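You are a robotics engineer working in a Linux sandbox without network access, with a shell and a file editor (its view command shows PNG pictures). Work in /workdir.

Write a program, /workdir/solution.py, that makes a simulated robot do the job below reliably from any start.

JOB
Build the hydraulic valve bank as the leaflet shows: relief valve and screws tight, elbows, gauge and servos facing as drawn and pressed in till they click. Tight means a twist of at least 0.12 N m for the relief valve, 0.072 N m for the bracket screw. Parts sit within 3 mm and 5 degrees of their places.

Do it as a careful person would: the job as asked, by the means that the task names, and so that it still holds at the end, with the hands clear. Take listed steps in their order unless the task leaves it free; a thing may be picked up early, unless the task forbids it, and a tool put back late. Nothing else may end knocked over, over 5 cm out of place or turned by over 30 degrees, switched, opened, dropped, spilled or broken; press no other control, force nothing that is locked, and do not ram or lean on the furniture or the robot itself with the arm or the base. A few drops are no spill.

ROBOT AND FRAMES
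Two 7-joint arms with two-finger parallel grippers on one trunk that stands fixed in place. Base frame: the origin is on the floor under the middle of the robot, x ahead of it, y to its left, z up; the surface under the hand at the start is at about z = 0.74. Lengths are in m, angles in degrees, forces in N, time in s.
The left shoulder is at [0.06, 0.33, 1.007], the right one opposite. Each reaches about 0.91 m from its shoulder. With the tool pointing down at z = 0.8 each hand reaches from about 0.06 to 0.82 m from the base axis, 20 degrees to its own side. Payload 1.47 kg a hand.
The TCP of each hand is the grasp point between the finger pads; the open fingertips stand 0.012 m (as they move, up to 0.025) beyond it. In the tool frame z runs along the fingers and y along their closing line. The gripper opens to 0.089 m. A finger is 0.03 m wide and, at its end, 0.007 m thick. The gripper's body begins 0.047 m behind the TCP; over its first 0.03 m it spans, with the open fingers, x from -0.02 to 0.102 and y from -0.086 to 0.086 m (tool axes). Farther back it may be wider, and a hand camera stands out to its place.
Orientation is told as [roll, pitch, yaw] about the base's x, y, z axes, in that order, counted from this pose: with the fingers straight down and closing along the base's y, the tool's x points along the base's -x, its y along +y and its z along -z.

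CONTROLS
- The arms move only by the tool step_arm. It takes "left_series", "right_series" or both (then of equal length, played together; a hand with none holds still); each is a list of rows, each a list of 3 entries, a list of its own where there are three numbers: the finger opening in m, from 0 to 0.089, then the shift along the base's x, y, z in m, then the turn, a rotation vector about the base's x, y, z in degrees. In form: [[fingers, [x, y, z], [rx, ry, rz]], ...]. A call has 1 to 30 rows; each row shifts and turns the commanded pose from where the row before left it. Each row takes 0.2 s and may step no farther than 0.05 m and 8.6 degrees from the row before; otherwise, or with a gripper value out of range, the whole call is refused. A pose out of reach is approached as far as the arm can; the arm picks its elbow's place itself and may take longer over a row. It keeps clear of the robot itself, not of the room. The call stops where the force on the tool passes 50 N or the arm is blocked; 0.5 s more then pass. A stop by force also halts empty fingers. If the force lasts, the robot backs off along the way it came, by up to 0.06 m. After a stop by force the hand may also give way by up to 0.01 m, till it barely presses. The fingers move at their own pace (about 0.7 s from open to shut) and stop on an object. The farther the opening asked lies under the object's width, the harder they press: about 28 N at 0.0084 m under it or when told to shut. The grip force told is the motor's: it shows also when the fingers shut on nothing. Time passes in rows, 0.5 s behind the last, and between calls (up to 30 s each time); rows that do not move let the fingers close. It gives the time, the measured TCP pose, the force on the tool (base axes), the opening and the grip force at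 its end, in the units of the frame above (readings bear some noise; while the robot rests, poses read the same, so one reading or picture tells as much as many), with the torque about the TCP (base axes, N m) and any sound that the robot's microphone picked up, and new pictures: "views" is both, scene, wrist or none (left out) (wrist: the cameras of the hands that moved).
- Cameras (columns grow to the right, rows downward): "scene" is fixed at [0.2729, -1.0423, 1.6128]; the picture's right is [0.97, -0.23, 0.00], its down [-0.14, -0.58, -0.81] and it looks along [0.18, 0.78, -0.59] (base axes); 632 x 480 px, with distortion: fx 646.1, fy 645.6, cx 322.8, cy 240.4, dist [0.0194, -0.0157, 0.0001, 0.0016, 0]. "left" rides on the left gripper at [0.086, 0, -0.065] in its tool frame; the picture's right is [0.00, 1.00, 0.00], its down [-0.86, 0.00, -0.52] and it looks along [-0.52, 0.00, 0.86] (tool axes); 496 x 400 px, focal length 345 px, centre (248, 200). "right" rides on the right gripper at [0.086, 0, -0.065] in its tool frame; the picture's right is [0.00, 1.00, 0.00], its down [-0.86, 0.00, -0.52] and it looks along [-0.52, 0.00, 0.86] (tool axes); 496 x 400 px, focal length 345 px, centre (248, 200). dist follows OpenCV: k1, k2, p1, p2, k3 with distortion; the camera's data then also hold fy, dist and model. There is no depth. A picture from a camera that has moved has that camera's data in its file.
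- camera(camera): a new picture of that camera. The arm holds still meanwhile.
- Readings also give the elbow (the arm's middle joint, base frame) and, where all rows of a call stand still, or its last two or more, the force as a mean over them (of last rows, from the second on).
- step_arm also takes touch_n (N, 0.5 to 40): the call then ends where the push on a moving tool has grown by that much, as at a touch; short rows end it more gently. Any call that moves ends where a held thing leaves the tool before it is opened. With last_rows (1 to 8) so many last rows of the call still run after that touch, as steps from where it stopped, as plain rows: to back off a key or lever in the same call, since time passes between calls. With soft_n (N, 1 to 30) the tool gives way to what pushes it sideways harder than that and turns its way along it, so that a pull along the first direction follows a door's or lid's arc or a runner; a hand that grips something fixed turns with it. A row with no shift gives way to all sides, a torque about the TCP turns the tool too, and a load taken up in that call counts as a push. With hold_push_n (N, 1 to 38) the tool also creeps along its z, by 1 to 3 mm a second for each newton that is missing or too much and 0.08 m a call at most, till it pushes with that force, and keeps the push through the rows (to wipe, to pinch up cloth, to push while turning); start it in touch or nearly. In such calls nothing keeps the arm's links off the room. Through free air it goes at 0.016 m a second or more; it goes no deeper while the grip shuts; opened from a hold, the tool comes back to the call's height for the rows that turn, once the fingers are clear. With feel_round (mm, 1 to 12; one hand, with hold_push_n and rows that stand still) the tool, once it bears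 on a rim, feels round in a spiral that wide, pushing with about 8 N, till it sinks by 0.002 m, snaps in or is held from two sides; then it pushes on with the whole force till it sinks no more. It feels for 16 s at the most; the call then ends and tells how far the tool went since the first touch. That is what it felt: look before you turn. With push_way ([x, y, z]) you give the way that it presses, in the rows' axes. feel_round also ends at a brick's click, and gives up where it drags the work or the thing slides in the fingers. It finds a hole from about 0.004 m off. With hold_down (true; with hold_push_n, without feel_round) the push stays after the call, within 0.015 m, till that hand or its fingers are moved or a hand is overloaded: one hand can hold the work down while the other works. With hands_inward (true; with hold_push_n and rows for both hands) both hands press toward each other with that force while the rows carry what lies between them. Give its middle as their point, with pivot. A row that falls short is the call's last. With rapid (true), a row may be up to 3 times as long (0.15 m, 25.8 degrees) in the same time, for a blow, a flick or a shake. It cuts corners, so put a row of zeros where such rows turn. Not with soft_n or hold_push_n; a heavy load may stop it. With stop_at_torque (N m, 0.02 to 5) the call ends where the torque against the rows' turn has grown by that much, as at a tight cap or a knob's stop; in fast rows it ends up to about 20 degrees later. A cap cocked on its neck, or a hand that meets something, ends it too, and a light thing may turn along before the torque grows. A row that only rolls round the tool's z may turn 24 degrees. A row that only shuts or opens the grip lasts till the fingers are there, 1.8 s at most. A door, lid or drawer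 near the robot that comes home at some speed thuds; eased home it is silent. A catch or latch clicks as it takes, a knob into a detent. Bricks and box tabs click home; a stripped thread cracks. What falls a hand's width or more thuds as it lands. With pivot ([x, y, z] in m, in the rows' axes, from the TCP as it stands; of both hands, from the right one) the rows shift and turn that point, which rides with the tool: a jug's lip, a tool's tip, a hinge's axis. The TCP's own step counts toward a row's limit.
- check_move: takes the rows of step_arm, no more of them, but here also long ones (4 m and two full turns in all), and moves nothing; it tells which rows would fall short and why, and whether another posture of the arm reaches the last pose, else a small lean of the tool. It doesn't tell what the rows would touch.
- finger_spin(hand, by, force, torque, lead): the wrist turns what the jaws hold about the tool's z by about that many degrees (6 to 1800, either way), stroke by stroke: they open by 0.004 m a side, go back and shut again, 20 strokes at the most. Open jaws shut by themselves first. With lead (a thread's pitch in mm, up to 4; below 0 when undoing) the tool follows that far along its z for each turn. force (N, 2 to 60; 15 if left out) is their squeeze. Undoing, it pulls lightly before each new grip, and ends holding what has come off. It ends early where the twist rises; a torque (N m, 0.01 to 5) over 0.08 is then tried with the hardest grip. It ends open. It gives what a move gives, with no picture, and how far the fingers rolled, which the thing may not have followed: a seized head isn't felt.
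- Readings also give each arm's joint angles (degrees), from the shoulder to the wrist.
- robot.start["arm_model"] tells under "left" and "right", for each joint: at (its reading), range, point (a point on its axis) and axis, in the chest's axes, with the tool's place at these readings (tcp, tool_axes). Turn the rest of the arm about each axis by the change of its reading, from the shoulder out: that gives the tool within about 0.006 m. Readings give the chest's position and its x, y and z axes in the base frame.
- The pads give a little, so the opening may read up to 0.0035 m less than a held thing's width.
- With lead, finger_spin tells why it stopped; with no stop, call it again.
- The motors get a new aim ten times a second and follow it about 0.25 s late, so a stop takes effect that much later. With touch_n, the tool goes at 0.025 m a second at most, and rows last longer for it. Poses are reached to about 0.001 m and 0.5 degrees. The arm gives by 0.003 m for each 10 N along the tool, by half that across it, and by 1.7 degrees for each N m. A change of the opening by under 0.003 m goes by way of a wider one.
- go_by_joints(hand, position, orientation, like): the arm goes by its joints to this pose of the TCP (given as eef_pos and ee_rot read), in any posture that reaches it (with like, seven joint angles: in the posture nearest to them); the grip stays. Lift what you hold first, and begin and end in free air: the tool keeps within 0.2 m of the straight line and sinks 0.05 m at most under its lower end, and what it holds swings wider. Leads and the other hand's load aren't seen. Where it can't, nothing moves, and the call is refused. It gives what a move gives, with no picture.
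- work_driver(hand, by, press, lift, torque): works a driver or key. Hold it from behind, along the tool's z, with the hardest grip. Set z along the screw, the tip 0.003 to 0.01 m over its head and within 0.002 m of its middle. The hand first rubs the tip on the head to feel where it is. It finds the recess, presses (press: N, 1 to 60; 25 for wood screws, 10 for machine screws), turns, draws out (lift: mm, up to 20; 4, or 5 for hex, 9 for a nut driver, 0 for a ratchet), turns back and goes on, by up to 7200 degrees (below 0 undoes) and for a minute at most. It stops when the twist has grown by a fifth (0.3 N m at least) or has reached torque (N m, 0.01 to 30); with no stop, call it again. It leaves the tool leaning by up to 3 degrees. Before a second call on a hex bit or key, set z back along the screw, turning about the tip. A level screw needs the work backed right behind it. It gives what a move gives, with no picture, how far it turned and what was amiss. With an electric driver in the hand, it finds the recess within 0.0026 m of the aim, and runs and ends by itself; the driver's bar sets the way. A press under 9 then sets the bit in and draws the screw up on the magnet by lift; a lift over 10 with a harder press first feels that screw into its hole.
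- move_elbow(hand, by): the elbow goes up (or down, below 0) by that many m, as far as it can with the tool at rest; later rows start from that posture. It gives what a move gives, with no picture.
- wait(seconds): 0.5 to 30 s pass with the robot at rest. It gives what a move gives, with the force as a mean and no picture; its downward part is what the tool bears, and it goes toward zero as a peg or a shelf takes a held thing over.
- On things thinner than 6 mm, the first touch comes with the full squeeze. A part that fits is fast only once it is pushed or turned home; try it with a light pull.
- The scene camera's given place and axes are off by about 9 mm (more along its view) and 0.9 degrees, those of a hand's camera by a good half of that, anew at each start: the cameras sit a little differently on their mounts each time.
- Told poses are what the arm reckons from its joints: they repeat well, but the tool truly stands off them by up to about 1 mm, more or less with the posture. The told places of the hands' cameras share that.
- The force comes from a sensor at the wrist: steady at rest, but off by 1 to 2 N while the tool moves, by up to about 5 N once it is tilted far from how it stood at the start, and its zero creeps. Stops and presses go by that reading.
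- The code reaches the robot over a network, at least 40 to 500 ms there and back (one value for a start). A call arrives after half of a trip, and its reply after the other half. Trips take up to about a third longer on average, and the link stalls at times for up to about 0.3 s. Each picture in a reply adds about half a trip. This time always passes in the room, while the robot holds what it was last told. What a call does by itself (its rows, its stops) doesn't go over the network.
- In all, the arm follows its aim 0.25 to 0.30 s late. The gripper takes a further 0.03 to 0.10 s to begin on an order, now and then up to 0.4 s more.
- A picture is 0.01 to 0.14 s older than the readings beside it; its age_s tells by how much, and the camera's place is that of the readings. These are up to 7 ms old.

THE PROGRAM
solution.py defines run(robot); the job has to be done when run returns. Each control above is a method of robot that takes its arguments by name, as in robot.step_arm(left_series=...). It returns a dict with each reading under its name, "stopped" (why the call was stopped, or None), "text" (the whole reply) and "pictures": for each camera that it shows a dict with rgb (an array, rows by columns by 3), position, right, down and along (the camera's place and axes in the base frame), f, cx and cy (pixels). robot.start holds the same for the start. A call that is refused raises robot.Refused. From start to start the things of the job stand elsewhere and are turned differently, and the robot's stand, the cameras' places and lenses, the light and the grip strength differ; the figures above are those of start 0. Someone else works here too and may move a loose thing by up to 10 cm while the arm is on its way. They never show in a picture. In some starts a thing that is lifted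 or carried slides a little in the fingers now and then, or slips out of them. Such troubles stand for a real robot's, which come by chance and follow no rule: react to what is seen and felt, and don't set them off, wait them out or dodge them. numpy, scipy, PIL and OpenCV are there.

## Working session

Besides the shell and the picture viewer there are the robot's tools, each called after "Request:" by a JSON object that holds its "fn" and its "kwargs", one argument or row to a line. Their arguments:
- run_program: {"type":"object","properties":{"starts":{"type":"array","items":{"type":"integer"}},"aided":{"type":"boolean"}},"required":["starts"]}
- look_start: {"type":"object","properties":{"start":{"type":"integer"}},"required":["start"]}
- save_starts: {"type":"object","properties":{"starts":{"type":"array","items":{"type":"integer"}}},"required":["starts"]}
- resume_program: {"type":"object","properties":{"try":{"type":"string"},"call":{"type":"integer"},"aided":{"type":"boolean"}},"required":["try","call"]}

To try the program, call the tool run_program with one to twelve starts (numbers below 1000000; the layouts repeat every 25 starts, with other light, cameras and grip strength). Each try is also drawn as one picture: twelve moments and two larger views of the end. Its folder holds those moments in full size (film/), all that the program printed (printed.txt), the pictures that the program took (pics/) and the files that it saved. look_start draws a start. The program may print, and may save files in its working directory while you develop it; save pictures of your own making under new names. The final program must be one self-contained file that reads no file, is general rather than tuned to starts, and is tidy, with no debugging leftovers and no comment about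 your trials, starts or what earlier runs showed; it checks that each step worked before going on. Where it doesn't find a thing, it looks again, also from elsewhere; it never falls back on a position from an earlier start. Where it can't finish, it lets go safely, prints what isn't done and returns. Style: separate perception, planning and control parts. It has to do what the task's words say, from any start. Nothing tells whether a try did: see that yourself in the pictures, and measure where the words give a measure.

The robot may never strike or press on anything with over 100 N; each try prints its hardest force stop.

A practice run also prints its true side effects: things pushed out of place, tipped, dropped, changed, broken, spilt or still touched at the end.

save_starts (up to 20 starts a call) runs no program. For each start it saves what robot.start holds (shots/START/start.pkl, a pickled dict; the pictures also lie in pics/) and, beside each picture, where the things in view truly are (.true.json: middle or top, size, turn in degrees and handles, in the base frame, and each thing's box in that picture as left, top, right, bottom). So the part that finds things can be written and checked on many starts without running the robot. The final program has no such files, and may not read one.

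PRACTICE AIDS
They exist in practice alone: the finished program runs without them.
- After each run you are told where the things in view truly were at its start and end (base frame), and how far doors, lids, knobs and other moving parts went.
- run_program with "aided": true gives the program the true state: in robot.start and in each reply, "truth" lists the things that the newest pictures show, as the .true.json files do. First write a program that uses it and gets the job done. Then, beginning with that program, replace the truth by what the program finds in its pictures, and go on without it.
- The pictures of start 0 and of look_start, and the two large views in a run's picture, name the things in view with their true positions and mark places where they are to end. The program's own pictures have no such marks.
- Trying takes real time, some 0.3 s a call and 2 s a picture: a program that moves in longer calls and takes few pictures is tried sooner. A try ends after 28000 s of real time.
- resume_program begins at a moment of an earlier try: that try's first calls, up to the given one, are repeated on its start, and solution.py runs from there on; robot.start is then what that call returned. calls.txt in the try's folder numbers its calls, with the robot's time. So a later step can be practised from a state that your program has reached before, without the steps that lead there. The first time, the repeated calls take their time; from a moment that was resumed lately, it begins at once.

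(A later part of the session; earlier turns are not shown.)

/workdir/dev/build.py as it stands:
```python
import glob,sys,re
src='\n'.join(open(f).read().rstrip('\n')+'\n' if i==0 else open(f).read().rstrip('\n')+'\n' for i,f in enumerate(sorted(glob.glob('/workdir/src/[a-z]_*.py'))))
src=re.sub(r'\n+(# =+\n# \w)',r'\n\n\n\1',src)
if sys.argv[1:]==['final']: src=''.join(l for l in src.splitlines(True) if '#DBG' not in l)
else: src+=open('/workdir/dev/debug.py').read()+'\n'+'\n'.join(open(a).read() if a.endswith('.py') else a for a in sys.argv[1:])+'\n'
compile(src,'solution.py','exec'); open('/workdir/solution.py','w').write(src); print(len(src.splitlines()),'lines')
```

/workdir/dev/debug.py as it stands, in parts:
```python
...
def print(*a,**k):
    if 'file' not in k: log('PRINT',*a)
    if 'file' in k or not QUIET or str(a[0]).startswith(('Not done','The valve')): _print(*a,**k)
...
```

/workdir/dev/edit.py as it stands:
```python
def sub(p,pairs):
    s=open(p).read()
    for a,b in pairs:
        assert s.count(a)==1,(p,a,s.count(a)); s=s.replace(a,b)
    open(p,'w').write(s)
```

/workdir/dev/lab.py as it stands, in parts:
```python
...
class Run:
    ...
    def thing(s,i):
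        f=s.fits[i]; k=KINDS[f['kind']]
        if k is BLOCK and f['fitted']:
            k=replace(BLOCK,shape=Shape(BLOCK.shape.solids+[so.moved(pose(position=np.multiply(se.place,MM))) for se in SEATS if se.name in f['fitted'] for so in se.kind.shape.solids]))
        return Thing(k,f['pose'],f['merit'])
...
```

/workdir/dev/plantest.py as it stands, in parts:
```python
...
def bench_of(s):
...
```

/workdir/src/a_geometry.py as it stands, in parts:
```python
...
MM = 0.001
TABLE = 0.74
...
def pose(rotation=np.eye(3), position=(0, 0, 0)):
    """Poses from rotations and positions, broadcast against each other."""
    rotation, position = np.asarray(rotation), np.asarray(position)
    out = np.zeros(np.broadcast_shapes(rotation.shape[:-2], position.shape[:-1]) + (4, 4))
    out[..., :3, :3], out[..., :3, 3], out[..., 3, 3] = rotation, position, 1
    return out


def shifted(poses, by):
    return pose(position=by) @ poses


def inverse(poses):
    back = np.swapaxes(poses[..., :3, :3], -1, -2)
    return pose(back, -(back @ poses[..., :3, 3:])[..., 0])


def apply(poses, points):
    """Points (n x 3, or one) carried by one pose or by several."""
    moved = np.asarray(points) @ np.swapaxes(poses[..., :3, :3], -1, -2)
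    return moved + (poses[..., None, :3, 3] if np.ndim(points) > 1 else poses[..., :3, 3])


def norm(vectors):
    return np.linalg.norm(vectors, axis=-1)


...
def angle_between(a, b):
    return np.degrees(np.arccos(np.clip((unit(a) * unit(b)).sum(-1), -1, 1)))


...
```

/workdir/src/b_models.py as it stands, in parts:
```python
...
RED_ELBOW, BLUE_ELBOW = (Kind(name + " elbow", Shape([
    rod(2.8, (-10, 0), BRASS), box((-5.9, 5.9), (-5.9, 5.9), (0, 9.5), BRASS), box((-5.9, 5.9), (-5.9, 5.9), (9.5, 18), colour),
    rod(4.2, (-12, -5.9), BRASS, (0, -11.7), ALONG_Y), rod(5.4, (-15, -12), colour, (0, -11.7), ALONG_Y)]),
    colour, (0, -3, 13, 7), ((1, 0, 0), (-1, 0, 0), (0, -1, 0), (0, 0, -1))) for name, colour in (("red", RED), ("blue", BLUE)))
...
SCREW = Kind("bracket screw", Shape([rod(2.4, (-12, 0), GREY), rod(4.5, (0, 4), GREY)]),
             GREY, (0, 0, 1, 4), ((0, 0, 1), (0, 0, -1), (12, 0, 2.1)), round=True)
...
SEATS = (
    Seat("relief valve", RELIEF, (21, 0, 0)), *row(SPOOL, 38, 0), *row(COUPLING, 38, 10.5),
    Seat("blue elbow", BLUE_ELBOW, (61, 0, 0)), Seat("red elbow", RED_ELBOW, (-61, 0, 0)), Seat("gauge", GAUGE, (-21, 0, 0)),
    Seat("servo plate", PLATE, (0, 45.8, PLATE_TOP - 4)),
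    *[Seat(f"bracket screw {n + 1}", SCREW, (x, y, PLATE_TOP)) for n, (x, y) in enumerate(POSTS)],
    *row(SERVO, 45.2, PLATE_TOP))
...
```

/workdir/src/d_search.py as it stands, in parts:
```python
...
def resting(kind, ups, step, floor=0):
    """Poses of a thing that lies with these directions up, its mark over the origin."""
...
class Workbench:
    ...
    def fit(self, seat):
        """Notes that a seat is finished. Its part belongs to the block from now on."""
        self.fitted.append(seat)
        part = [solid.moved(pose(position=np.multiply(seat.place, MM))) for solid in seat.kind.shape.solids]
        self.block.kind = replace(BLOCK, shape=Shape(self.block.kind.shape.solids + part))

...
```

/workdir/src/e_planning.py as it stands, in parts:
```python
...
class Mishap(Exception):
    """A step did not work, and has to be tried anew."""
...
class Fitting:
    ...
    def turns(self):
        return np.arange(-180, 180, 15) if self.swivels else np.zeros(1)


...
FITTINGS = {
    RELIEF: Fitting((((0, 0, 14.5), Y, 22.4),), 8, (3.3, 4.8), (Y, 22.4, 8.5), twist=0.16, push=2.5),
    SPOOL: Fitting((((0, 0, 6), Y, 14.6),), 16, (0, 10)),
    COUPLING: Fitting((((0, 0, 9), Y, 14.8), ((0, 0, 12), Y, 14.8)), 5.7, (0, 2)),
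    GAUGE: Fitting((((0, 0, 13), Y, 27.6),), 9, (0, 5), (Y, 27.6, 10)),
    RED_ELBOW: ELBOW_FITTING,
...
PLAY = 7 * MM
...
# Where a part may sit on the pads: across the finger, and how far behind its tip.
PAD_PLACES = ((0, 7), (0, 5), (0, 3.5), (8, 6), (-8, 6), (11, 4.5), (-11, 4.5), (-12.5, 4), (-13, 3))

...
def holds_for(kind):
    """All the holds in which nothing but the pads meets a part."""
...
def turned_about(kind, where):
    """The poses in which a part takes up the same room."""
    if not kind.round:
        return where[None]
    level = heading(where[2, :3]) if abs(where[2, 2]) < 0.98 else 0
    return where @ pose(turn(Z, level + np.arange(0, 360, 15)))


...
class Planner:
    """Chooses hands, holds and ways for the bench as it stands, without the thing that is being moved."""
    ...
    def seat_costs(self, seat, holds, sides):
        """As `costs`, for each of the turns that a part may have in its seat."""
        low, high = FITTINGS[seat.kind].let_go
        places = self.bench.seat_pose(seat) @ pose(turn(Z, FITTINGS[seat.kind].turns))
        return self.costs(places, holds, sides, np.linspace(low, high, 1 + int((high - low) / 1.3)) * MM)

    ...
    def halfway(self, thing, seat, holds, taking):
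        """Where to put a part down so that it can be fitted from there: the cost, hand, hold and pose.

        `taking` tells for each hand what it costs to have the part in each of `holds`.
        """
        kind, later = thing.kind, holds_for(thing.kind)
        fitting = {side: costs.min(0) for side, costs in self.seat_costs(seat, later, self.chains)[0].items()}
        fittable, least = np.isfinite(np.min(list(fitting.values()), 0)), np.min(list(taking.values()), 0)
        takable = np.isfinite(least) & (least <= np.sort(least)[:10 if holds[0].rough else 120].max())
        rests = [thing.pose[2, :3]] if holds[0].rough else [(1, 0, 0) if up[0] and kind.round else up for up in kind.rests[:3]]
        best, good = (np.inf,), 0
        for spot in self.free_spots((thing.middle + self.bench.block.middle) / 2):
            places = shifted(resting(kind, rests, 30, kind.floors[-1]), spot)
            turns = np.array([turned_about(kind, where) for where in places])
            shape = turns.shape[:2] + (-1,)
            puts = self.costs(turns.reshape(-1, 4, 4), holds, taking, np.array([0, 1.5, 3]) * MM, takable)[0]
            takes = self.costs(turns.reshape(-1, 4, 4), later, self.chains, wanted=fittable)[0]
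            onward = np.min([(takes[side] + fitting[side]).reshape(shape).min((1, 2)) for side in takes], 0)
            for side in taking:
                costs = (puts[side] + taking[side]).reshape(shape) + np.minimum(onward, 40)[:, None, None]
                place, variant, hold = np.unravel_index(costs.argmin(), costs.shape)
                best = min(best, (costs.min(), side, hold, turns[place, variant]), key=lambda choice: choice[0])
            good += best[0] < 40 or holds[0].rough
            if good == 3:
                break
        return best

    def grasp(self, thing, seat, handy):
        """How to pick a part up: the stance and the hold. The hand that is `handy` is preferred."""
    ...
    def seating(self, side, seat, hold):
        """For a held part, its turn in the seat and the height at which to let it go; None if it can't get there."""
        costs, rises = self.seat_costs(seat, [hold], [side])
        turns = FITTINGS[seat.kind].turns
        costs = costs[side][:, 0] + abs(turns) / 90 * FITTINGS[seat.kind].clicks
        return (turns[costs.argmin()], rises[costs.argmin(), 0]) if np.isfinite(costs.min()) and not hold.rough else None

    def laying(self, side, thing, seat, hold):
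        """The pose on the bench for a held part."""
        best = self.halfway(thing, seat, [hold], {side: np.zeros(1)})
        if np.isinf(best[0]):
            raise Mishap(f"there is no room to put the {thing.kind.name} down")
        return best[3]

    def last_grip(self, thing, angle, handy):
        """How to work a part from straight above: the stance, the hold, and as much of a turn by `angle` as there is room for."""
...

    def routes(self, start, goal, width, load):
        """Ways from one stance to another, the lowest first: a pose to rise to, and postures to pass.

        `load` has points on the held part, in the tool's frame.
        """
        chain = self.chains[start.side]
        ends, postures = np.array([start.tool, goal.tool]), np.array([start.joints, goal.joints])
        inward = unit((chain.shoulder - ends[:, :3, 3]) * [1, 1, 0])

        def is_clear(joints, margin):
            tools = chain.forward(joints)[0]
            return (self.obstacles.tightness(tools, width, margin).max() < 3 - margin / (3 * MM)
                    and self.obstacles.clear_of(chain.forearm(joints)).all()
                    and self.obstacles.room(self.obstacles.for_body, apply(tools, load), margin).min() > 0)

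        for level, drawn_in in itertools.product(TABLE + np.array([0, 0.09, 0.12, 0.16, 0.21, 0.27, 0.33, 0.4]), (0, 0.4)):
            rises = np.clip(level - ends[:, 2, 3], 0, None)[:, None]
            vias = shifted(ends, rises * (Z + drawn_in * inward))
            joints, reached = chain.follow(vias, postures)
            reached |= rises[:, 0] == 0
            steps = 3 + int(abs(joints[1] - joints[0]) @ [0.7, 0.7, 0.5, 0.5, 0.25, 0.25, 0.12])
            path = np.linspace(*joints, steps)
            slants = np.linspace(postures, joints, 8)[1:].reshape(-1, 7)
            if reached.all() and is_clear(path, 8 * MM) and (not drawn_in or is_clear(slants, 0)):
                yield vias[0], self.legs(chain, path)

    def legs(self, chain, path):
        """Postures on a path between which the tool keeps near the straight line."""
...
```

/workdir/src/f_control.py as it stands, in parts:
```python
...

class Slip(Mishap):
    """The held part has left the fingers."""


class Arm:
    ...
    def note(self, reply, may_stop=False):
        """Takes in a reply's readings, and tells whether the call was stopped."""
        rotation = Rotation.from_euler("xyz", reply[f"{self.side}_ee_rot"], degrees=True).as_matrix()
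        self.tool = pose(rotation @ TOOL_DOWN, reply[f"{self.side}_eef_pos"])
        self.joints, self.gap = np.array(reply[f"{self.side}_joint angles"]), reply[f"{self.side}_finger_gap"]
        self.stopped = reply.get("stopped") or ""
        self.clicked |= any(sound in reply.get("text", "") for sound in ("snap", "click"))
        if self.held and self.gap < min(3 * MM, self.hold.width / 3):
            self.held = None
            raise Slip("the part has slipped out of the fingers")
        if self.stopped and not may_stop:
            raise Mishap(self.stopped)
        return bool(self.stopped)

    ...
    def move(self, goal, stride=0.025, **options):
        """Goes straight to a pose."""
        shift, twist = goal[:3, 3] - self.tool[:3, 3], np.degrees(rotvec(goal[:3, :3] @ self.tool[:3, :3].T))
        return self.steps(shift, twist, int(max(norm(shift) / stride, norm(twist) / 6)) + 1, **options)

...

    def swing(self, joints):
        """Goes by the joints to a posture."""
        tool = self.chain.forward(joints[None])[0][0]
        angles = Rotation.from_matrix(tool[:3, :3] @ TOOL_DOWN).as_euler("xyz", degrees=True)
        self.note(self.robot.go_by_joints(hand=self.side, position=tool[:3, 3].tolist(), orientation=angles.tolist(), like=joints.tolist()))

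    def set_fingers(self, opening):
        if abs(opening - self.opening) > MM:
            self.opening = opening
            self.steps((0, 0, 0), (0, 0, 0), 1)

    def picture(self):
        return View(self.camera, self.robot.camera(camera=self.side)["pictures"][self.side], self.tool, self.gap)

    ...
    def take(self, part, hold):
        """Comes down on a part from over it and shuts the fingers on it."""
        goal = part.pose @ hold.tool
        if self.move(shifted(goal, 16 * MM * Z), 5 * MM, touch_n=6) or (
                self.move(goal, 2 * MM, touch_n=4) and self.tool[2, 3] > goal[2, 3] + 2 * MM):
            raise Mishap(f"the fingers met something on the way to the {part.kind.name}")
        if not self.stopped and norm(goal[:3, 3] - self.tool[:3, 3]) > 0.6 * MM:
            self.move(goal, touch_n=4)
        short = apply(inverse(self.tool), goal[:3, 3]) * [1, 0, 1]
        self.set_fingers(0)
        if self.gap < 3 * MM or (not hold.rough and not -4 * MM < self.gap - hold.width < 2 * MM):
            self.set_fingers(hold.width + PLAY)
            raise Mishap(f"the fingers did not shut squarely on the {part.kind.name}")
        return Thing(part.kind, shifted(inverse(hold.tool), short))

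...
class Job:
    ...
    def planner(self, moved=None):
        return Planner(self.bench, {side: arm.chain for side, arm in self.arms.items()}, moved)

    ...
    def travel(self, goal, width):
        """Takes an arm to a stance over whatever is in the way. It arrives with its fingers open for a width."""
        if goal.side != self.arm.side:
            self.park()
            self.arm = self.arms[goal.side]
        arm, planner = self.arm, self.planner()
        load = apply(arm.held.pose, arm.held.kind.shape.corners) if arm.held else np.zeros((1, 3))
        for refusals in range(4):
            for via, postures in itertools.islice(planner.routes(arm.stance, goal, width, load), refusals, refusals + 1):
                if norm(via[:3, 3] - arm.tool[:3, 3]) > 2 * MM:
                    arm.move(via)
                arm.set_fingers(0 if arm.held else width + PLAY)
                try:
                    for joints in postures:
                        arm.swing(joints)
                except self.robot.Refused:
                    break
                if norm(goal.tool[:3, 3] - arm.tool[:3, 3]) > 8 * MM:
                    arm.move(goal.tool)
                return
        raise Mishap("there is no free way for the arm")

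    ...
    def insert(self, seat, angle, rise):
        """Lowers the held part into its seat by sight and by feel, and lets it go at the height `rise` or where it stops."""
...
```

```bash
cd /workdir && python - <<'E'
import sys; sys.path.insert(0,'dev')
from edit import sub
sub('src/f_control.py',[
('''    def swing(self, joints):
        """Goes by the joints to a posture."""
''','''    def swing(self, joints, splits=4):
        """Goes by the joints to a posture; in shorter legs, where the robot finds no way at once."""
'''),
('''        self.note(self.robot.go_by_joints(hand=self.side, position=tool[:3, 3].tolist(), orientation=angles.tolist(), like=joints.tolist()))
''','''        try:
            self.note(self.robot.go_by_joints(hand=self.side, position=tool[:3, 3].tolist(), orientation=angles.tolist(),
                                              like=joints.tolist()))
        except self.robot.Refused:
            if not splits:
                raise NoWay("there is no free way for the arm") from None
            self.swing((self.joints + joints) / 2, splits - 1)
            self.swing(joints, splits - 1)
'''),
('''class Slip(Mishap):
''','''class NoWay(Mishap):
    """The robot does not go the way that was planned."""


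class Slip(Mishap):
'''),
('''        for refusals in range(4):
            for via, postures in itertools.islice(planner.routes(arm.stance, goal, width, load), refusals, refusals + 1):
                if norm(via[:3, 3] - arm.tool[:3, 3]) > 2 * MM:
                    arm.move(via)
                arm.set_fingers(0 if arm.held else width + PLAY)
                try:
                    for joints in postures:
                        arm.swing(joints)
                except self.robot.Refused:
                    break
''','''        for lowest in (0, 0.16, 0.27):
            with contextlib.suppress(NoWay):
                via, postures = planner.route(arm.stance, goal, width, load, lowest)
                if norm(via[:3, 3] - arm.tool[:3, 3]) > 2 * MM:
                    arm.move(via)
                arm.set_fingers(0 if arm.held else width + PLAY)
                for joints in postures:
                    arm.swing(joints)
'''),
])
sub('src/e_planning.py',[
('''    def routes(self, start, goal, width, load):
        """Ways from one stance to another, the lowest first: a pose to rise to, and postures to pass.
''','''    def route(self, start, goal, width, load, lowest):
        """The lowest free way from one stance to another, at least `lowest` over the bench: a pose to rise to, and postures to pass.
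'''),
('''        for level, drawn_in in itertools.product(TABLE + np.array([0, 0.09, 0.12, 0.16, 0.21, 0.27, 0.33, 0.4]), (0, 0.4)):
''','''        levels = np.array([0, 0.09, 0.12, 0.16, 0.21, 0.27, 0.33, 0.4])
        for level, drawn_in in itertools.product(TABLE + levels[levels >= lowest], (0, 0.4)):
'''),
('''                yield vias[0], self.legs(chain, path)
''','''                return vias[0], self.legs(chain, path)
        raise Mishap("no way is clear for the arm")
'''),
('''            puts = self.costs(turns.reshape(-1, 4, 4), holds, taking, np.array([0, 1.5, 3]) * MM, takable)[0]
''','''            puts, drops = self.costs(turns.reshape(-1, 4, 4), holds, taking, np.array([0, 1.5, 3, 6, 12]) * MM, takable)
'''),
('''            for side in taking:
                costs = (puts[side] + taking[side]).reshape(shape) + np.minimum(onward, 40)[:, None, None]
                place, variant, hold = np.unravel_index(costs.argmin(), costs.shape)
                best = min(best, (costs.min(), side, hold, turns[place, variant]), key=lambda choice: choice[0])
            good += best[0] < 40 or holds[0].rough
''','''            onward = np.minimum(onward, 40 + 30 * np.clip(-places[:, 2, 2], 0, 1))
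            for side in taking:
                costs = (puts[side] + taking[side] + drops / (2 * MM)).reshape(shape) + onward[:, None, None]
                place, variant, hold = least = np.unravel_index(costs.argmin(), costs.shape)
                where = shifted(turns[place, variant], drops.reshape(shape)[least] * Z)
                best = min(best, (costs.min(), side, hold, where), key=lambda choice: choice[0])
            good += best[0] < 40 or holds[0].rough
'''),
("        fittable, least = np.isfinite(np.min(list(fitting.values()), 0)), np.min(list(taking.values()), 0)\n        takable = np.isfinite(least) & (least <= np.sort(least)[:10 if holds[0].rough else 120].max())\n",
 "        fittable, easiest = np.isfinite(np.min(list(fitting.values()), 0)), np.min(list(taking.values()), 0)\n        takable = np.isfinite(easiest) & (easiest <= np.sort(easiest)[:10 if holds[0].rough else 120].max())\n"),
])
E
cat dev/plantest.py
```

```text
exec(open('dev/lab.py').read())
KINDS={k.name:k for k in PARTS+(BLOCK,STAND)}
def bench_of(s):
    D=pickle.load(open(f'tmp/found{s}.pkl','rb')); W=Workbench(); W.outline=D['outline']; W.furniture=D['furniture']
    for n,p in D['things']:
        t=Thing(KINDS[n],p,0.8)
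        if t.kind is BLOCK: W.block=t
        elif t.kind is STAND: W.stand=t
        else: W.loose.append(t)
    st=pickle.load(open(f'shots/{s%25}/start.pkl','rb'))
    return W,{h:Chain(st,h) for h in ('left','right')}
if __name__=='__main__':
  for s in [int(a) for a in sys.argv[1:]]:
    W,C=bench_of(s); out=[]; side=None; T0=time.time()
    while len(W.fitted)<len(SEATS):
        seat=next_seat(W); c=parts_for(seat,W)
        if not c: out.append(seat.name+' MISSING'); W.fit(seat,pose(position=np.multiply(seat.place,MM))); continue
        t=c[0]; t0=time.time(); txt=seat.name[:3]+seat.name[-1]
        if t.kind is SCREW and t.pose[2,2]<0: t.pose=shifted(resting(SCREW,[(0,0,1)],360)[0],t.middle*[1,1,0])
        try:
            for n in range(4):
                P=Planner(W,C,t); st,hold=P.grasp(t,seat,side); side=st.side
                txt+=f" {side[0]}{angle_between(st.tool[:3,2],-Z):.0f}c{P.note[0]:.0f}"+'R'*hold.rough
                r=P.seating(side,seat,hold)
                if r: txt+=(f"^{r[1]*1000:.0f}" if r[1]>FITTINGS[seat.kind].let_go[0]*MM+1e-4 else '')+(f"t{r[0]}" if 'elb' in seat.name else ''); break
                t.pose=P.laying(side,t,seat,hold); txt+=f">({t.middle[0]:.2f},{t.middle[1]:.2f})"
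                up=max(t.kind.rests,key=lambda u:unit(np.array(u,float))@t.pose[2,:3])
                if hold.rough:
                    if t.kind is SERVO: up=(np.sign(t.pose[2,0]),0,0)
                    cand=shifted(resting(t.kind,[up],10),t.middle*[1,1,0]); t.pose=cand[np.argmax((cand[:,:3,:3]*t.pose[:3,:3]).sum((1,2)))]
            if FITTINGS[seat.kind].last_grip:
                txt+=' F'+P.last_grip(Thing(seat.kind,W.seat_pose(seat)@pose(turn(Z,r[0] if r else 0))),np.linspace(0,-r[0] if r else 0,7),side)[0].side[0]
        except Mishap as e: txt+=' !!'+str(e)
        W.loose.remove(t); W.fit(seat,pose(position=np.multiply(seat.place,MM)))
        if 'r0c' not in txt[:9] and 'l0c' not in txt[:9] or '>' in txt or '!' in txt: out.append(txt+(f" [{time.time()-t0:.0f}s]" if time.time()-t0>6 else ''))
    print(s,f"{time.time()-T0:.0f}s",' | '.join(out),flush=True)
```

```bash
cd /workdir && python - <<'E'
s=open('dev/plantest.py').read()
s=s.replace("W.fit(seat,pose(position=np.multiply(seat.place,MM)))","W.fit(seat)").replace("np.linspace(0,-r[0] if r else 0,7),side)","-200 if FITTINGS[seat.kind].twist else -r[0] if r else 0,side)")
s=s.replace("txt+=' F'+P.last_grip(","lg=P.last_grip(").replace(",side)[0].side[0]",",side); txt+=f' F{lg[0].side[0]}{lg[2]:.0f}'")
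open('dev/plantest.py','w').write(s)
E
cat > dev/toppled.py <<'E'
__name__='x'; exec(open('dev/plantest.py').read())
s=int(sys.argv[1]); W,C=bench_of(s); done=set()
for seat in SEATS:
    t=[x for x in W.loose if x.kind is seat.kind][0]; k=t.kind
    for up in k.rests if k not in done and k is not RED_ELBOW else ():
        if tuple(up)==(0,0,1): continue
        t.pose=shifted(resting(k,[up],100)[1 if not(k.round and not any(up[:2])) else 0],t.middle*[1,1,0]); txt=f"{k.name} {up}:"; side=None; t0=time.time()
        try:
            for n in range(3):
                P=Planner(W,C,t); st,hold=P.grasp(t,seat,side); side=st.side
                txt+=f" {side[0]}{angle_between(st.tool[:3,2],-Z):.0f}c{P.note[0]:.0f}"+'R'*hold.rough
                r=P.seating(side,seat,hold)
                if r: txt+=' OK'; break
                t.pose=P.laying(side,t,seat,hold); drop=apply(t.pose,k.shape.corners)[:,2].min()-TABLE; t.pose=shifted(t.pose,-drop*Z); txt+=f">up{np.round(t.pose[2,:3],1)}d{drop*1000:.0f}"
        except Mishap as e: txt+=' !!'+str(e)
        print(txt,f"[{time.time()-t0:.0f}s]",flush=True)
    done.add(k); W.loose.remove(t); W.fit(seat)
E
export OMP_NUM_THREADS=1; python dev/toppled.py 0 > tmp/o1 & python dev/toppled.py 8 > tmp/o2; wait; paste -d'\n' tmp/o1 tmp/o2
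```

```text
relief valve (0, 0, -1): r65c15>up[ 0.5 -0.9  0. ]d6 r25c8 OK [16s]
relief valve (0, 0, -1): r65c15>up[ 0.9 -0.5  0. ]d6 l25c9 OK [17s]
relief valve (1, 0, 0): l25c9 OK [2s]
relief valve (1, 0, 0): l25c9 OK [2s]
relief valve (16, 0, 7.4): l25c6 OK [2s]
relief valve (16, 0, 7.4): r15c6 OK [2s]
spool (16, 0, 2.5): l41c8>up[0. 0. 1.]d0 l0c5 OK [19s]
spool (16, 0, 2.5): l41c5>up[0. 0. 1.]d0 l0c5 OK [21s]
coupling (1, 0, 0): l0c5>up[1. 0. 0.]d0 l50c10 OK [19s]
coupling (1, 0, 0): l0c5>up[1. 0. 0.]d0 l50c10 OK [18s]
blue elbow (1, 0, 0): r65c13 OK [6s]
blue elbow (1, 0, 0): r25c10>up[1. 0. 0.]d0 l65c12 OK [22s]
blue elbow (-1, 0, 0): r0c8R>up[-1.  0.  0.]d0 !!a pose is out of reach [18s]
blue elbow (-1, 0, 0): l60c12 OK [6s]
blue elbow (0, -1, 0): r60c13 OK [6s]
blue elbow (0, -1, 0): l0c8>up[ 0. -1.  0.]d0 l65c11 OK [23s]
blue elbow (0, 0, -1): r65c21>up[-1.  0.  0.]d12 r65c11 OK [24s]
blue elbow (0, 0, -1): l65c21>up[-1.  0.  0.]d12 l65c11 OK [22s]
gauge (0, 0, -1): r65c17>up[-0.7 -0.7  0. ]d3 r65c12 OK [15s]
gauge (0, 0, -1): l65c18>up[0.7 0.7 0. ]d3 r65c14 OK [15s]
gauge (1, 0, 0): l25c12 OK [1s]
gauge (1, 0, 0): l25c6>up[0. 0. 1.]d0 l0c5 OK [22s]
bracket screw (0, 0, -1): r0c72R>up[ 0.  0. -1.]d0 r0c72R>up[-0. -0. -1.]d0 r0c72R>up[-0. -0. -1.]d0 [14s]
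bracket screw (0, 0, -1): r0c72R>up[ 0.  0. -1.]d0 r0c72R>up[-0. -0. -1.]d0 r0c72R>up[-0. -0. -1.]d0 [13s]
bracket screw (12, 0, 2.1): r10c44>up[1. 0. 0.]d0 r0c42>up[1. 0. 0.]d0 r0c42>up[1. 0. 0.]d0 [74s]
bracket screw (12, 0, 2.1): r10c44>up[1. 0. 0.]d0 r0c42>up[1. 0. 0.]d0 r0c42>up[1. 0. 0.]d0 [66s]
servo (1, 0, 0): l0c5>up[1. 0. 0.]d0 r65c9 OK [2s]
servo (1, 0, 0): l0c6>up[1. 0. 0.]d0 l65c9 OK [2s]
servo (-1, 0, 0): r0c6>up[-1.  0.  0.]d0 l65c9 OK [2s]
servo (-1, 0, 0): l65c10 OK [0s]
servo (0, 0, -1): r0c72>up[ 0.  0. -1.]d0 r0c72>up[ 0.  0. -1.]d0 r0c72>up[ 0.  0. -1.]d0 [11s]
servo (0, 0, -1): l0c72>up[ 0.  0. -1.]d0 l0c72>up[ 0.  0. -1.]d0 l0c72>up[ 0.  0. -1.]d0 [11s]
```

```bash
cd /workdir && cat > tmp/c5.py <<'E'
__name__='x'; exec(open('dev/plantest.py').read())
W,C=bench_of(0)
for seat in SEATS[:11]: W.loose.remove([x for x in W.loose if x.kind is seat.kind][0]); W.fit(seat)
W.loose=[]; P=Planner(W,C); holds=holds_for(SCREW)
places=shifted(resting(SCREW,[(12,0,2.1)],30),np.array([.5,.15,0]))
turns=np.array([turned_about(SCREW,w) for w in places]).reshape(-1,4,4)
take=np.min(list(P.costs(turns,holds,C)[0].values()),0).min(0)
for seat in SEATS[11:13]:
  fit=np.min(list(P.seat_costs(seat,holds,C)[0].values()),0).min(0)
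  for h,a,b in zip(holds,take,fit):
    sl=angle_between(h.tool[:3,2],-Z)
    if (np.isfinite(a) and sl<60) or (np.isfinite(b) and sl>8): print(f"sl{sl:.0f}",np.round(apply(inverse(h.tool),np.array([0,0,2])*MM)*1000-[0,0,24.3])[[0,2]],f"{a:.1f} {b:.1f}",end=' | ')
  print('\n')
print(places[0]*1000)
E
python tmp/c5.py
```

```text
sl10 [ 0. -5.] inf 1.1 | sl10 [ 0. -3.] inf 0.6 | sl10 [ 8. -6.] inf 0.6 | sl10 [-8. -6.] inf 1.8 | sl10 [11. -4.] inf 0.1 | sl10 [-11.  -4.] inf 0.6 | sl10 [-12.  -4.] inf 0.6 | sl10 [-13.  -3.] inf 0.6 | sl10 [-0. -5.] inf 1.1 | sl10 [-0. -3.] inf 0.6 | sl10 [ 8. -6.] inf 1.8 | sl10 [-8. -6.] inf 0.6 | sl10 [11. -4.] inf 1.1 | sl10 [-11.  -4.] inf 0.1 | sl10 [-12.  -4.] inf 0.1 | sl10 [-13.  -3.] inf 0.1 | sl20 [ 0. -3.] inf 1.2 | sl20 [ 8. -6.] inf 1.2 | sl20 [11. -4.] inf 0.2 | sl20 [-11.  -4.] inf 3.8 | sl20 [-12.  -4.] inf 3.8 | sl20 [-13.  -3.] inf 3.3 | sl20 [-0. -3.] inf 1.2 | sl20 [-8. -6.] inf 1.2 | sl20 [11. -4.] inf 3.8 | sl20 [-11.  -4.] inf 0.2 | sl20 [-13.  -4.] inf 0.2 | sl20 [-13.  -3.] inf 0.2 | sl25 [ 8. -6.] inf 1.4 | sl25 [11. -4.] inf 0.9 | sl25 [-8. -6.] inf 1.3 | sl25 [-11.  -4.] inf 0.8 | sl25 [-12.  -4.] inf 0.3 | sl25 [-13.  -3.] inf 0.3 | sl30 [11. -4.] inf 1.0 | sl30 [-11.  -4.] inf 1.0 | sl30 [-13.  -4.] inf 0.5 | sl30 [-13.  -3.] inf 0.5 | sl40 [11. -4.] inf 1.4 | sl40 [-11.  -4.] inf 1.4 | sl40 [-12.  -4.] inf 0.9 | sl40 [-13.  -3.] inf 0.9 | sl50 [11. -4.] inf 2.0 | sl50 [-11.  -4.] inf 1.9 | sl50 [-12.  -4.] inf 1.4 | sl50 [-13.  -3.] inf 1.4 | sl65 [11. -4.] inf 3.2 | sl65 [-11.  -4.] inf 2.8 | sl65 [-13.  -4.] inf 2.3 | sl65 [-13.  -3.] inf 2.3 | 

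sl10 [ 0. -5.] inf 1.1 | sl10 [ 0. -3.] inf 0.6 | sl10 [ 8. -6.] inf 0.6 | sl10 [-8. -6.] inf 1.8 | sl10 [11. -4.] inf 0.1 | sl10 [-11.  -4.] inf 1.1 | sl10 [-12.  -4.] inf 0.6 | sl10 [-13.  -3.] inf 0.6 | sl10 [-0. -5.] inf 1.1 | sl10 [-0. -3.] inf 0.6 | sl10 [ 8. -6.] inf 1.8 | sl10 [-8. -6.] inf 0.6 | sl10 [11. -4.] inf 1.1 | sl10 [-11.  -4.] inf 0.1 | sl10 [-12.  -4.] inf 0.1 | sl10 [-13.  -3.] inf 0.1 | sl20 [ 0. -3.] inf 1.2 | sl20 [ 8. -6.] inf 1.2 | sl20 [11. -4.] inf 0.7 | sl20 [-11.  -4.] inf 3.8 | sl20 [-12.  -4.] inf 2.0 | sl20 [-13.  -3.] inf 2.0 | sl20 [-0. -3.] inf 1.2 | sl20 [-8. -6.] inf 1.2 | sl20 [-11.  -4.] inf 0.7 | sl20 [-13.  -4.] inf 0.2 | sl20 [-13.  -3.] inf 0.2 | sl25 [ 8. -6.] inf 1.3 | sl25 [11. -4.] inf 0.8 | sl25 [-8. -6.] inf 1.3 | sl25 [-11.  -4.] inf 0.8 | sl25 [-12.  -4.] inf 0.3 | sl25 [-13.  -3.] inf 0.3 | sl30 [11. -4.] inf 1.0 | sl30 [-11.  -4.] inf 1.0 | sl30 [-13.  -4.] inf 0.5 | sl30 [-13.  -3.] inf 0.5 | sl40 [11. -4.] inf 1.4 | sl40 [-11.  -4.] inf 1.4 | sl40 [-12.  -4.] inf 0.9 | sl40 [-13.  -3.] inf 0.9 | sl50 [11. -4.] inf 2.0 | sl50 [-11.  -4.] inf 1.9 | sl50 [-12.  -4.] inf 1.4 | sl50 [-13.  -3.] inf 1.4 | sl65 [11. -4.] inf 3.1 | sl65 [-11.  -4.] inf 2.9 | sl65 [-13.  -4.] inf 2.4 | sl65 [-13.  -3.] inf 2.4 | 

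[[ 172.38    0.   -985.03  500.99]
 [   0.   1000.      0.    150.  ]
 [ 985.03    0.    172.38  744.49]
 [   0.      0.      0.   1000.  ]]
```

```bash
cd /workdir && python - <<'E'
import sys; sys.path.insert(0,'dev')
from edit import sub
sub('src/e_planning.py',[
("(-12.5, 4), (-13, 3))","(-12.5, 4), (-13, 3), (-13.2, 2))"),
("        best, good = (np.inf,), 0\n","        rests += [(1, 0, -0.5), (-1, 0, -0.5)] * bool(thing.pose[2, 2] < -0.7)  # let go like this, it tips onto its side\n        best, good = (np.inf,), 0\n"),
])
sub('src/f_control.py',[
("        if self.gap < 3 * MM or (not hold.rough","        if self.gap < 2 * MM or (not hold.rough"),
("self.gap < min(3 * MM, self.hold.width / 3)","self.gap < 2 * MM"),
])
E
export OMP_NUM_THREADS=1; python dev/toppled.py 0 > tmp/o1 & python dev/toppled.py 8 > tmp/o2; wait; paste -d'\n' tmp/o1 tmp/o2 | grep -E "0, -1\)|screw"; python dev/build.py "MOST_STEPS=14"
```

```text
relief valve (0, 0, -1): r65c15>up[ 0.5 -0.9  0. ]d6 r25c8 OK [17s]
relief valve (0, 0, -1): r65c15>up[ 0.9 -0.5  0. ]d6 r65c8 OK [18s]
blue elbow (0, 0, -1): r65c21>up[-1.  0.  0.]d12 r60c12 OK [25s]
blue elbow (0, 0, -1): l65c20>up[-1.  0.  0.]d12 l65c11 OK [24s]
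gauge (0, 0, -1): r65c16>up[-0.7 -0.7  0. ]d3 r65c12 OK [19s]
gauge (0, 0, -1): l65c17>up[0.7 0.7 0. ]d3 r65c14 OK [19s]
bracket screw (0, 0, -1): r0c68R>up[-0.6  0.6 -0.4]d12 r27c9>up[-0.7  0.7  0. ]d0 l65c13 OK [22s]
bracket screw (0, 0, -1): r0c62R>up[ 0.6 -0.6 -0.4]d3 r27c9>up[ 0.7 -0.7  0. ]d0 r65c13 OK [17s]
bracket screw (12, 0, 2.1): r10c9>up[1. 0. 0.]d0 l65c13 OK [13s]
bracket screw (12, 0, 2.1): r55c13 OK [1s]
servo (0, 0, -1): r0c72>up[ 0.  0. -1.]d0 r0c72>up[ 0.  0. -1.]d0 r0c72>up[ 0.  0. -1.]d0 [12s]
servo (0, 0, -1): l0c72>up[ 0.  0. -1.]d0 l0c72>up[ 0.  0. -1.]d0 l0c72>up[ 0.  0. -1.]d0 [13s]
1979 lines
```

```bash
cd /workdir && python - <<'E'
import sys; sys.path.insert(0,'dev')
from edit import sub
sub('src/e_planning.py',[
("        rests += [(1, 0, -0.5), (-1, 0, -0.5)] * bool(thing.pose[2, 2] < -0.7)  # let go like this, it tips onto its side\n",
"        if thing.pose[2, 2] < -0.7:\n            rests += [(1, 0, -0.5), (0, 1, -0.5)]  # let go like this, it tips onto its side\n"),
])
E
python dev/build.py "MOST_STEPS=14"
```

```text
1980 lines
```

Request:
{"fn": "run_program", "kwargs": {
  "starts": [7,0,8,13],
  "aided": true
}}

```text
start 7: the program ran to its end; ended at 761 s after 377 calls; force stops 0; side effects: none; picture: runs/028_start7/film.png
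truly, at the start (base frame, m): valve block middle [0.565, 0.037, 0.767], turned -95.0 degrees; valve spool middle [0.403, 0.204, 0.756], turned 148.0 degrees; shaft coupling middle [0.477, 0.338, 0.748], turned -123.0 degrees; valve spool middle [0.689, 0.164, 0.756], turned 96.0 degrees; shaft coupling middle [0.464, 0.071, 0.748], turned 30.0 degrees; valve spool middle [0.436, -0.098, 0.756], turned 9.0 degrees; shaft coupling middle [0.683, 0.096, 0.748], turned -103.0 degrees; servo plate middle [0.673, -0.02, 0.754], turned -95.0 degrees; valve servo middle [0.55, 0.355, 0.747], turned -163.0 degrees; valve servo middle [0.475, -0.026, 0.747], turned 174.0 degrees; valve servo middle [0.734, 0.329, 0.747], turned 15.0 degrees; red elbow middle [0.493, -0.089, 0.746], turned -98.0 degrees; blue elbow middle [0.419, -0.038, 0.746], turned 22.0 degrees; pressure gauge middle [0.6, -0.111, 0.754], turned 98.0 degrees; relief valve middle [0.419, -0.304, 0.754], turned -90.0 degrees; bracket screw middle [0.754, 0.033, 0.748], turned 10.0 degrees
truly, at the end (base frame, m): valve block middle [0.566, 0.038, 0.767], turned -95.0 degrees; valve servo middle [0.55, 0.355, 0.747], turned -163.0 degrees; valve servo middle [0.475, -0.026, 0.747], turned 174.0 degrees; red elbow middle [0.493, -0.089, 0.746], turned -98.0 degrees; blue elbow middle [0.527, -0.02, 0.766], turned -96.0 degrees; bracket screw middle [0.474, -0.333, 0.748], turned -27.0 degrees; quick coupler middle [0.471, -0.574, 0.756], turned -100.0 degrees; lifting magnet middle [0.47, -0.675, 0.762], turned -90.0 degrees; breaker attachment middle [0.597, -0.646, 0.756], turned -35.0 degrees
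Not done: red elbow, gauge, servo plate, bracket screw 1, bracket screw 2, servo 1, servo 2, servo 3

start 0: the program ran to its end; ended at 991 s after 491 calls; force stops 0; side effects: none; picture: runs/028_start0/film.png
truly, at the start (base frame, m): valve block middle [0.564, -0.005, 0.767], turned -96.0 degrees; valve spool middle [0.537, 0.166, 0.756], turned 146.0 degrees; shaft coupling middle [0.725, 0.225, 0.748], turned -162.0 degrees; valve spool middle [0.475, 0.078, 0.756], turned 41.0 degrees; shaft coupling middle [0.476, 0.313, 0.748], turned 82.0 degrees; valve spool middle [0.441, -0.011, 0.756], turned -161.0 degrees; shaft coupling middle [0.729, 0.261, 0.748], turned -128.0 degrees; servo plate middle [0.67, -0.013, 0.754], turned -88.0 degrees; valve servo middle [0.538, 0.255, 0.747], turned 45.0 degrees; valve servo middle [0.608, 0.338, 0.747], turned -63.0 degrees; valve servo middle [0.651, 0.248, 0.758], turned -14.0 degrees; red elbow middle [0.409, -0.084, 0.746], turned 10.0 degrees; blue elbow middle [0.404, -0.342, 0.746], turned -90.0 degrees; pressure gauge middle [0.517, -0.307, 0.754], turned 82.0 degrees; relief valve middle [0.413, -0.196, 0.754], turned -171.0 degrees; bracket screw middle [0.559, -0.317, 0.748], turned -111.0 degrees
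truly, at the end (base frame, m): valve block middle [0.573, 0.035, 0.767], turned -25.0 degrees; valve spool middle [0.61, 0.028, 0.761], turned -161.0 degrees; shaft coupling middle [0.545, 0.059, 0.78], turned 81.0 degrees; valve spool middle [0.545, 0.059, 0.761], turned -27.0 degrees; shaft coupling middle [0.61, 0.028, 0.78], turned -18.0 degrees; valve spool middle [0.578, 0.043, 0.761], turned 133.0 degrees; shaft coupling middle [0.578, 0.043, 0.78], turned 6.0 degrees; servo plate middle [0.688, -0.007, 0.754], turned -89.0 degrees; valve servo middle [0.538, 0.255, 0.747], turned 45.0 degrees; valve servo middle [0.608, 0.338, 0.747], turned -63.0 degrees; valve servo middle [0.651, 0.248, 0.758], turned -14.0 degrees; red elbow middle [0.504, 0.031, 0.766], turned -25.0 degrees; blue elbow middle [0.615, -0.021, 0.766], turned -25.0 degrees; pressure gauge middle [0.542, 0.018, 0.766], turned -35.0 degrees; relief valve middle [0.58, 0.0, 0.767], turned -76.0 degrees; bracket screw middle [0.559, -0.317, 0.748], turned -111.0 degrees
Not done: gauge, servo plate, bracket screw 1, bracket screw 2, servo 1, servo 2, servo 3

start 8: the program ran to its end; ended at 558 s after 289 calls; force stops 0; side effects: none; picture: runs/028_start8/film.png
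truly, at the start (base frame, m): valve block middle [0.542, -0.022, 0.767], turned 79.0 degrees; valve spool middle [0.425, 0.173, 0.756], turned -62.0 degrees; shaft coupling middle [0.64, 0.064, 0.748], turned 59.0 degrees; valve spool middle [0.438, 0.302, 0.756], turned 144.0 degrees; shaft coupling middle [0.7, 0.199, 0.748], turned 38.0 degrees; valve spool middle [0.5, 0.308, 0.756], turned -103.0 degrees; shaft coupling middle [0.513, -0.147, 0.748], turned -100.0 degrees; servo plate middle [0.672, -0.044, 0.754], turned -92.0 degrees; valve servo middle [0.594, 0.336, 0.747], turned -113.0 degrees; valve servo middle [0.55, 0.179, 0.747], turned -46.0 degrees; valve servo middle [0.675, 0.278, 0.747], turned 107.0 degrees; red elbow middle [0.53, -0.294, 0.746], turned 170.0 degrees; blue elbow middle [0.694, -0.168, 0.746], turned 52.0 degrees; pressure gauge middle [0.41, -0.043, 0.754], turned 67.0 degrees; relief valve middle [0.436, -0.405, 0.754], turned 143.0 degrees; bracket screw middle [0.487, -0.38, 0.748], turned 177.0 degrees
truly, at the end (base frame, m): servo plate middle [0.672, -0.044, 0.754], turned -92.0 degrees; valve servo middle [0.594, 0.336, 0.747], turned -113.0 degrees; valve servo middle [0.675, 0.278, 0.747], turned 107.0 degrees; blue elbow middle [0.456, -0.123, 0.746], turned -98.0 degrees; bracket screw middle [0.487, -0.38, 0.748], turned 177.0 degrees; quick coupler middle [0.471, -0.624, 0.756], turned -100.0 degrees; lifting magnet middle [0.47, -0.725, 0.762], turned -90.0 degrees; breaker attachment middle [0.597, -0.696, 0.756], turned -35.0 degrees; cross screwdriver middle [0.631, -0.341, 0.841], turned -92.0 degrees; electric cross screwdriver middle [0.633, -0.258, 0.899], turned -93.0 degrees
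Not done: blue elbow, red elbow, gauge, servo plate, bracket screw 1, bracket screw 2, servo 1, servo 2, servo 3

start 13: the program ran to its end; ended at 1100 s after 535 calls; force stops 0; side effects: none; picture: runs/028_start13/film.png
truly, at the start (base frame, m): valve block middle [0.602, 0.014, 0.767], turned -86.0 degrees; valve spool middle [0.601, 0.258, 0.747], turned -104.0 degrees; shaft coupling middle [0.773, 0.069, 0.748], turned -6.0 degrees; valve spool middle [0.67, 0.353, 0.756], turned -39.0 degrees; shaft coupling middle [0.489, 0.127, 0.748], turned 43.0 degrees; valve spool middle [0.581, 0.136, 0.756], turned -5.0 degrees; shaft coupling middle [0.735, 0.115, 0.748], turned 153.0 degrees; servo plate middle [0.704, -0.037, 0.754], turned -98.0 degrees; valve servo middle [0.757, 0.199, 0.747], turned -1.0 degrees; valve servo middle [0.785, 0.315, 0.747], turned -118.0 degrees; valve servo middle [0.481, 0.035, 0.747], turned 40.0 degrees; red elbow middle [0.505, -0.368, 0.746], turned -70.0 degrees; blue elbow middle [0.48, -0.01, 0.746], turned 65.0 degrees; pressure gauge middle [0.564, -0.258, 0.754], turned 177.0 degrees; relief valve middle [0.503, -0.12, 0.754], turned 106.0 degrees; bracket screw middle [0.45, -0.098, 0.748], turned -161.0 degrees
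truly, at the end (base frame, m): valve block middle [0.601, 0.005, 0.767], turned -87.0 degrees; valve spool middle [0.61, 0.005, 0.761], turned 8.0 degrees; shaft coupling middle [0.612, -0.031, 0.78], turned -47.0 degrees; valve spool middle [0.612, -0.031, 0.761], turned -25.0 degrees; shaft coupling middle [0.608, 0.041, 0.78], turned 158.0 degrees; valve spool middle [0.609, 0.041, 0.761], turned 124.0 degrees; shaft coupling middle [0.61, 0.006, 0.78], turned 154.0 degrees; servo plate middle [0.704, -0.037, 0.754], turned -98.0 degrees; valve servo middle [0.757, 0.199, 0.747], turned -1.0 degrees; valve servo middle [0.785, 0.315, 0.747], turned -118.0 degrees; valve servo middle [0.481, 0.035, 0.747], turned 40.0 degrees; red elbow middle [0.565, 0.064, 0.766], turned -87.0 degrees; blue elbow middle [0.571, -0.058, 0.766], turned -87.0 degrees; pressure gauge middle [0.571, 0.023, 0.772], turned -106.0 degrees; relief valve middle [0.574, -0.017, 0.767], turned 160.0 degrees; bracket screw middle [0.45, -0.098, 0.748], turned -161.0 degrees
Not done: gauge, servo plate, bracket screw 1, bracket screw 2, servo 1, servo 2, servo 3
```

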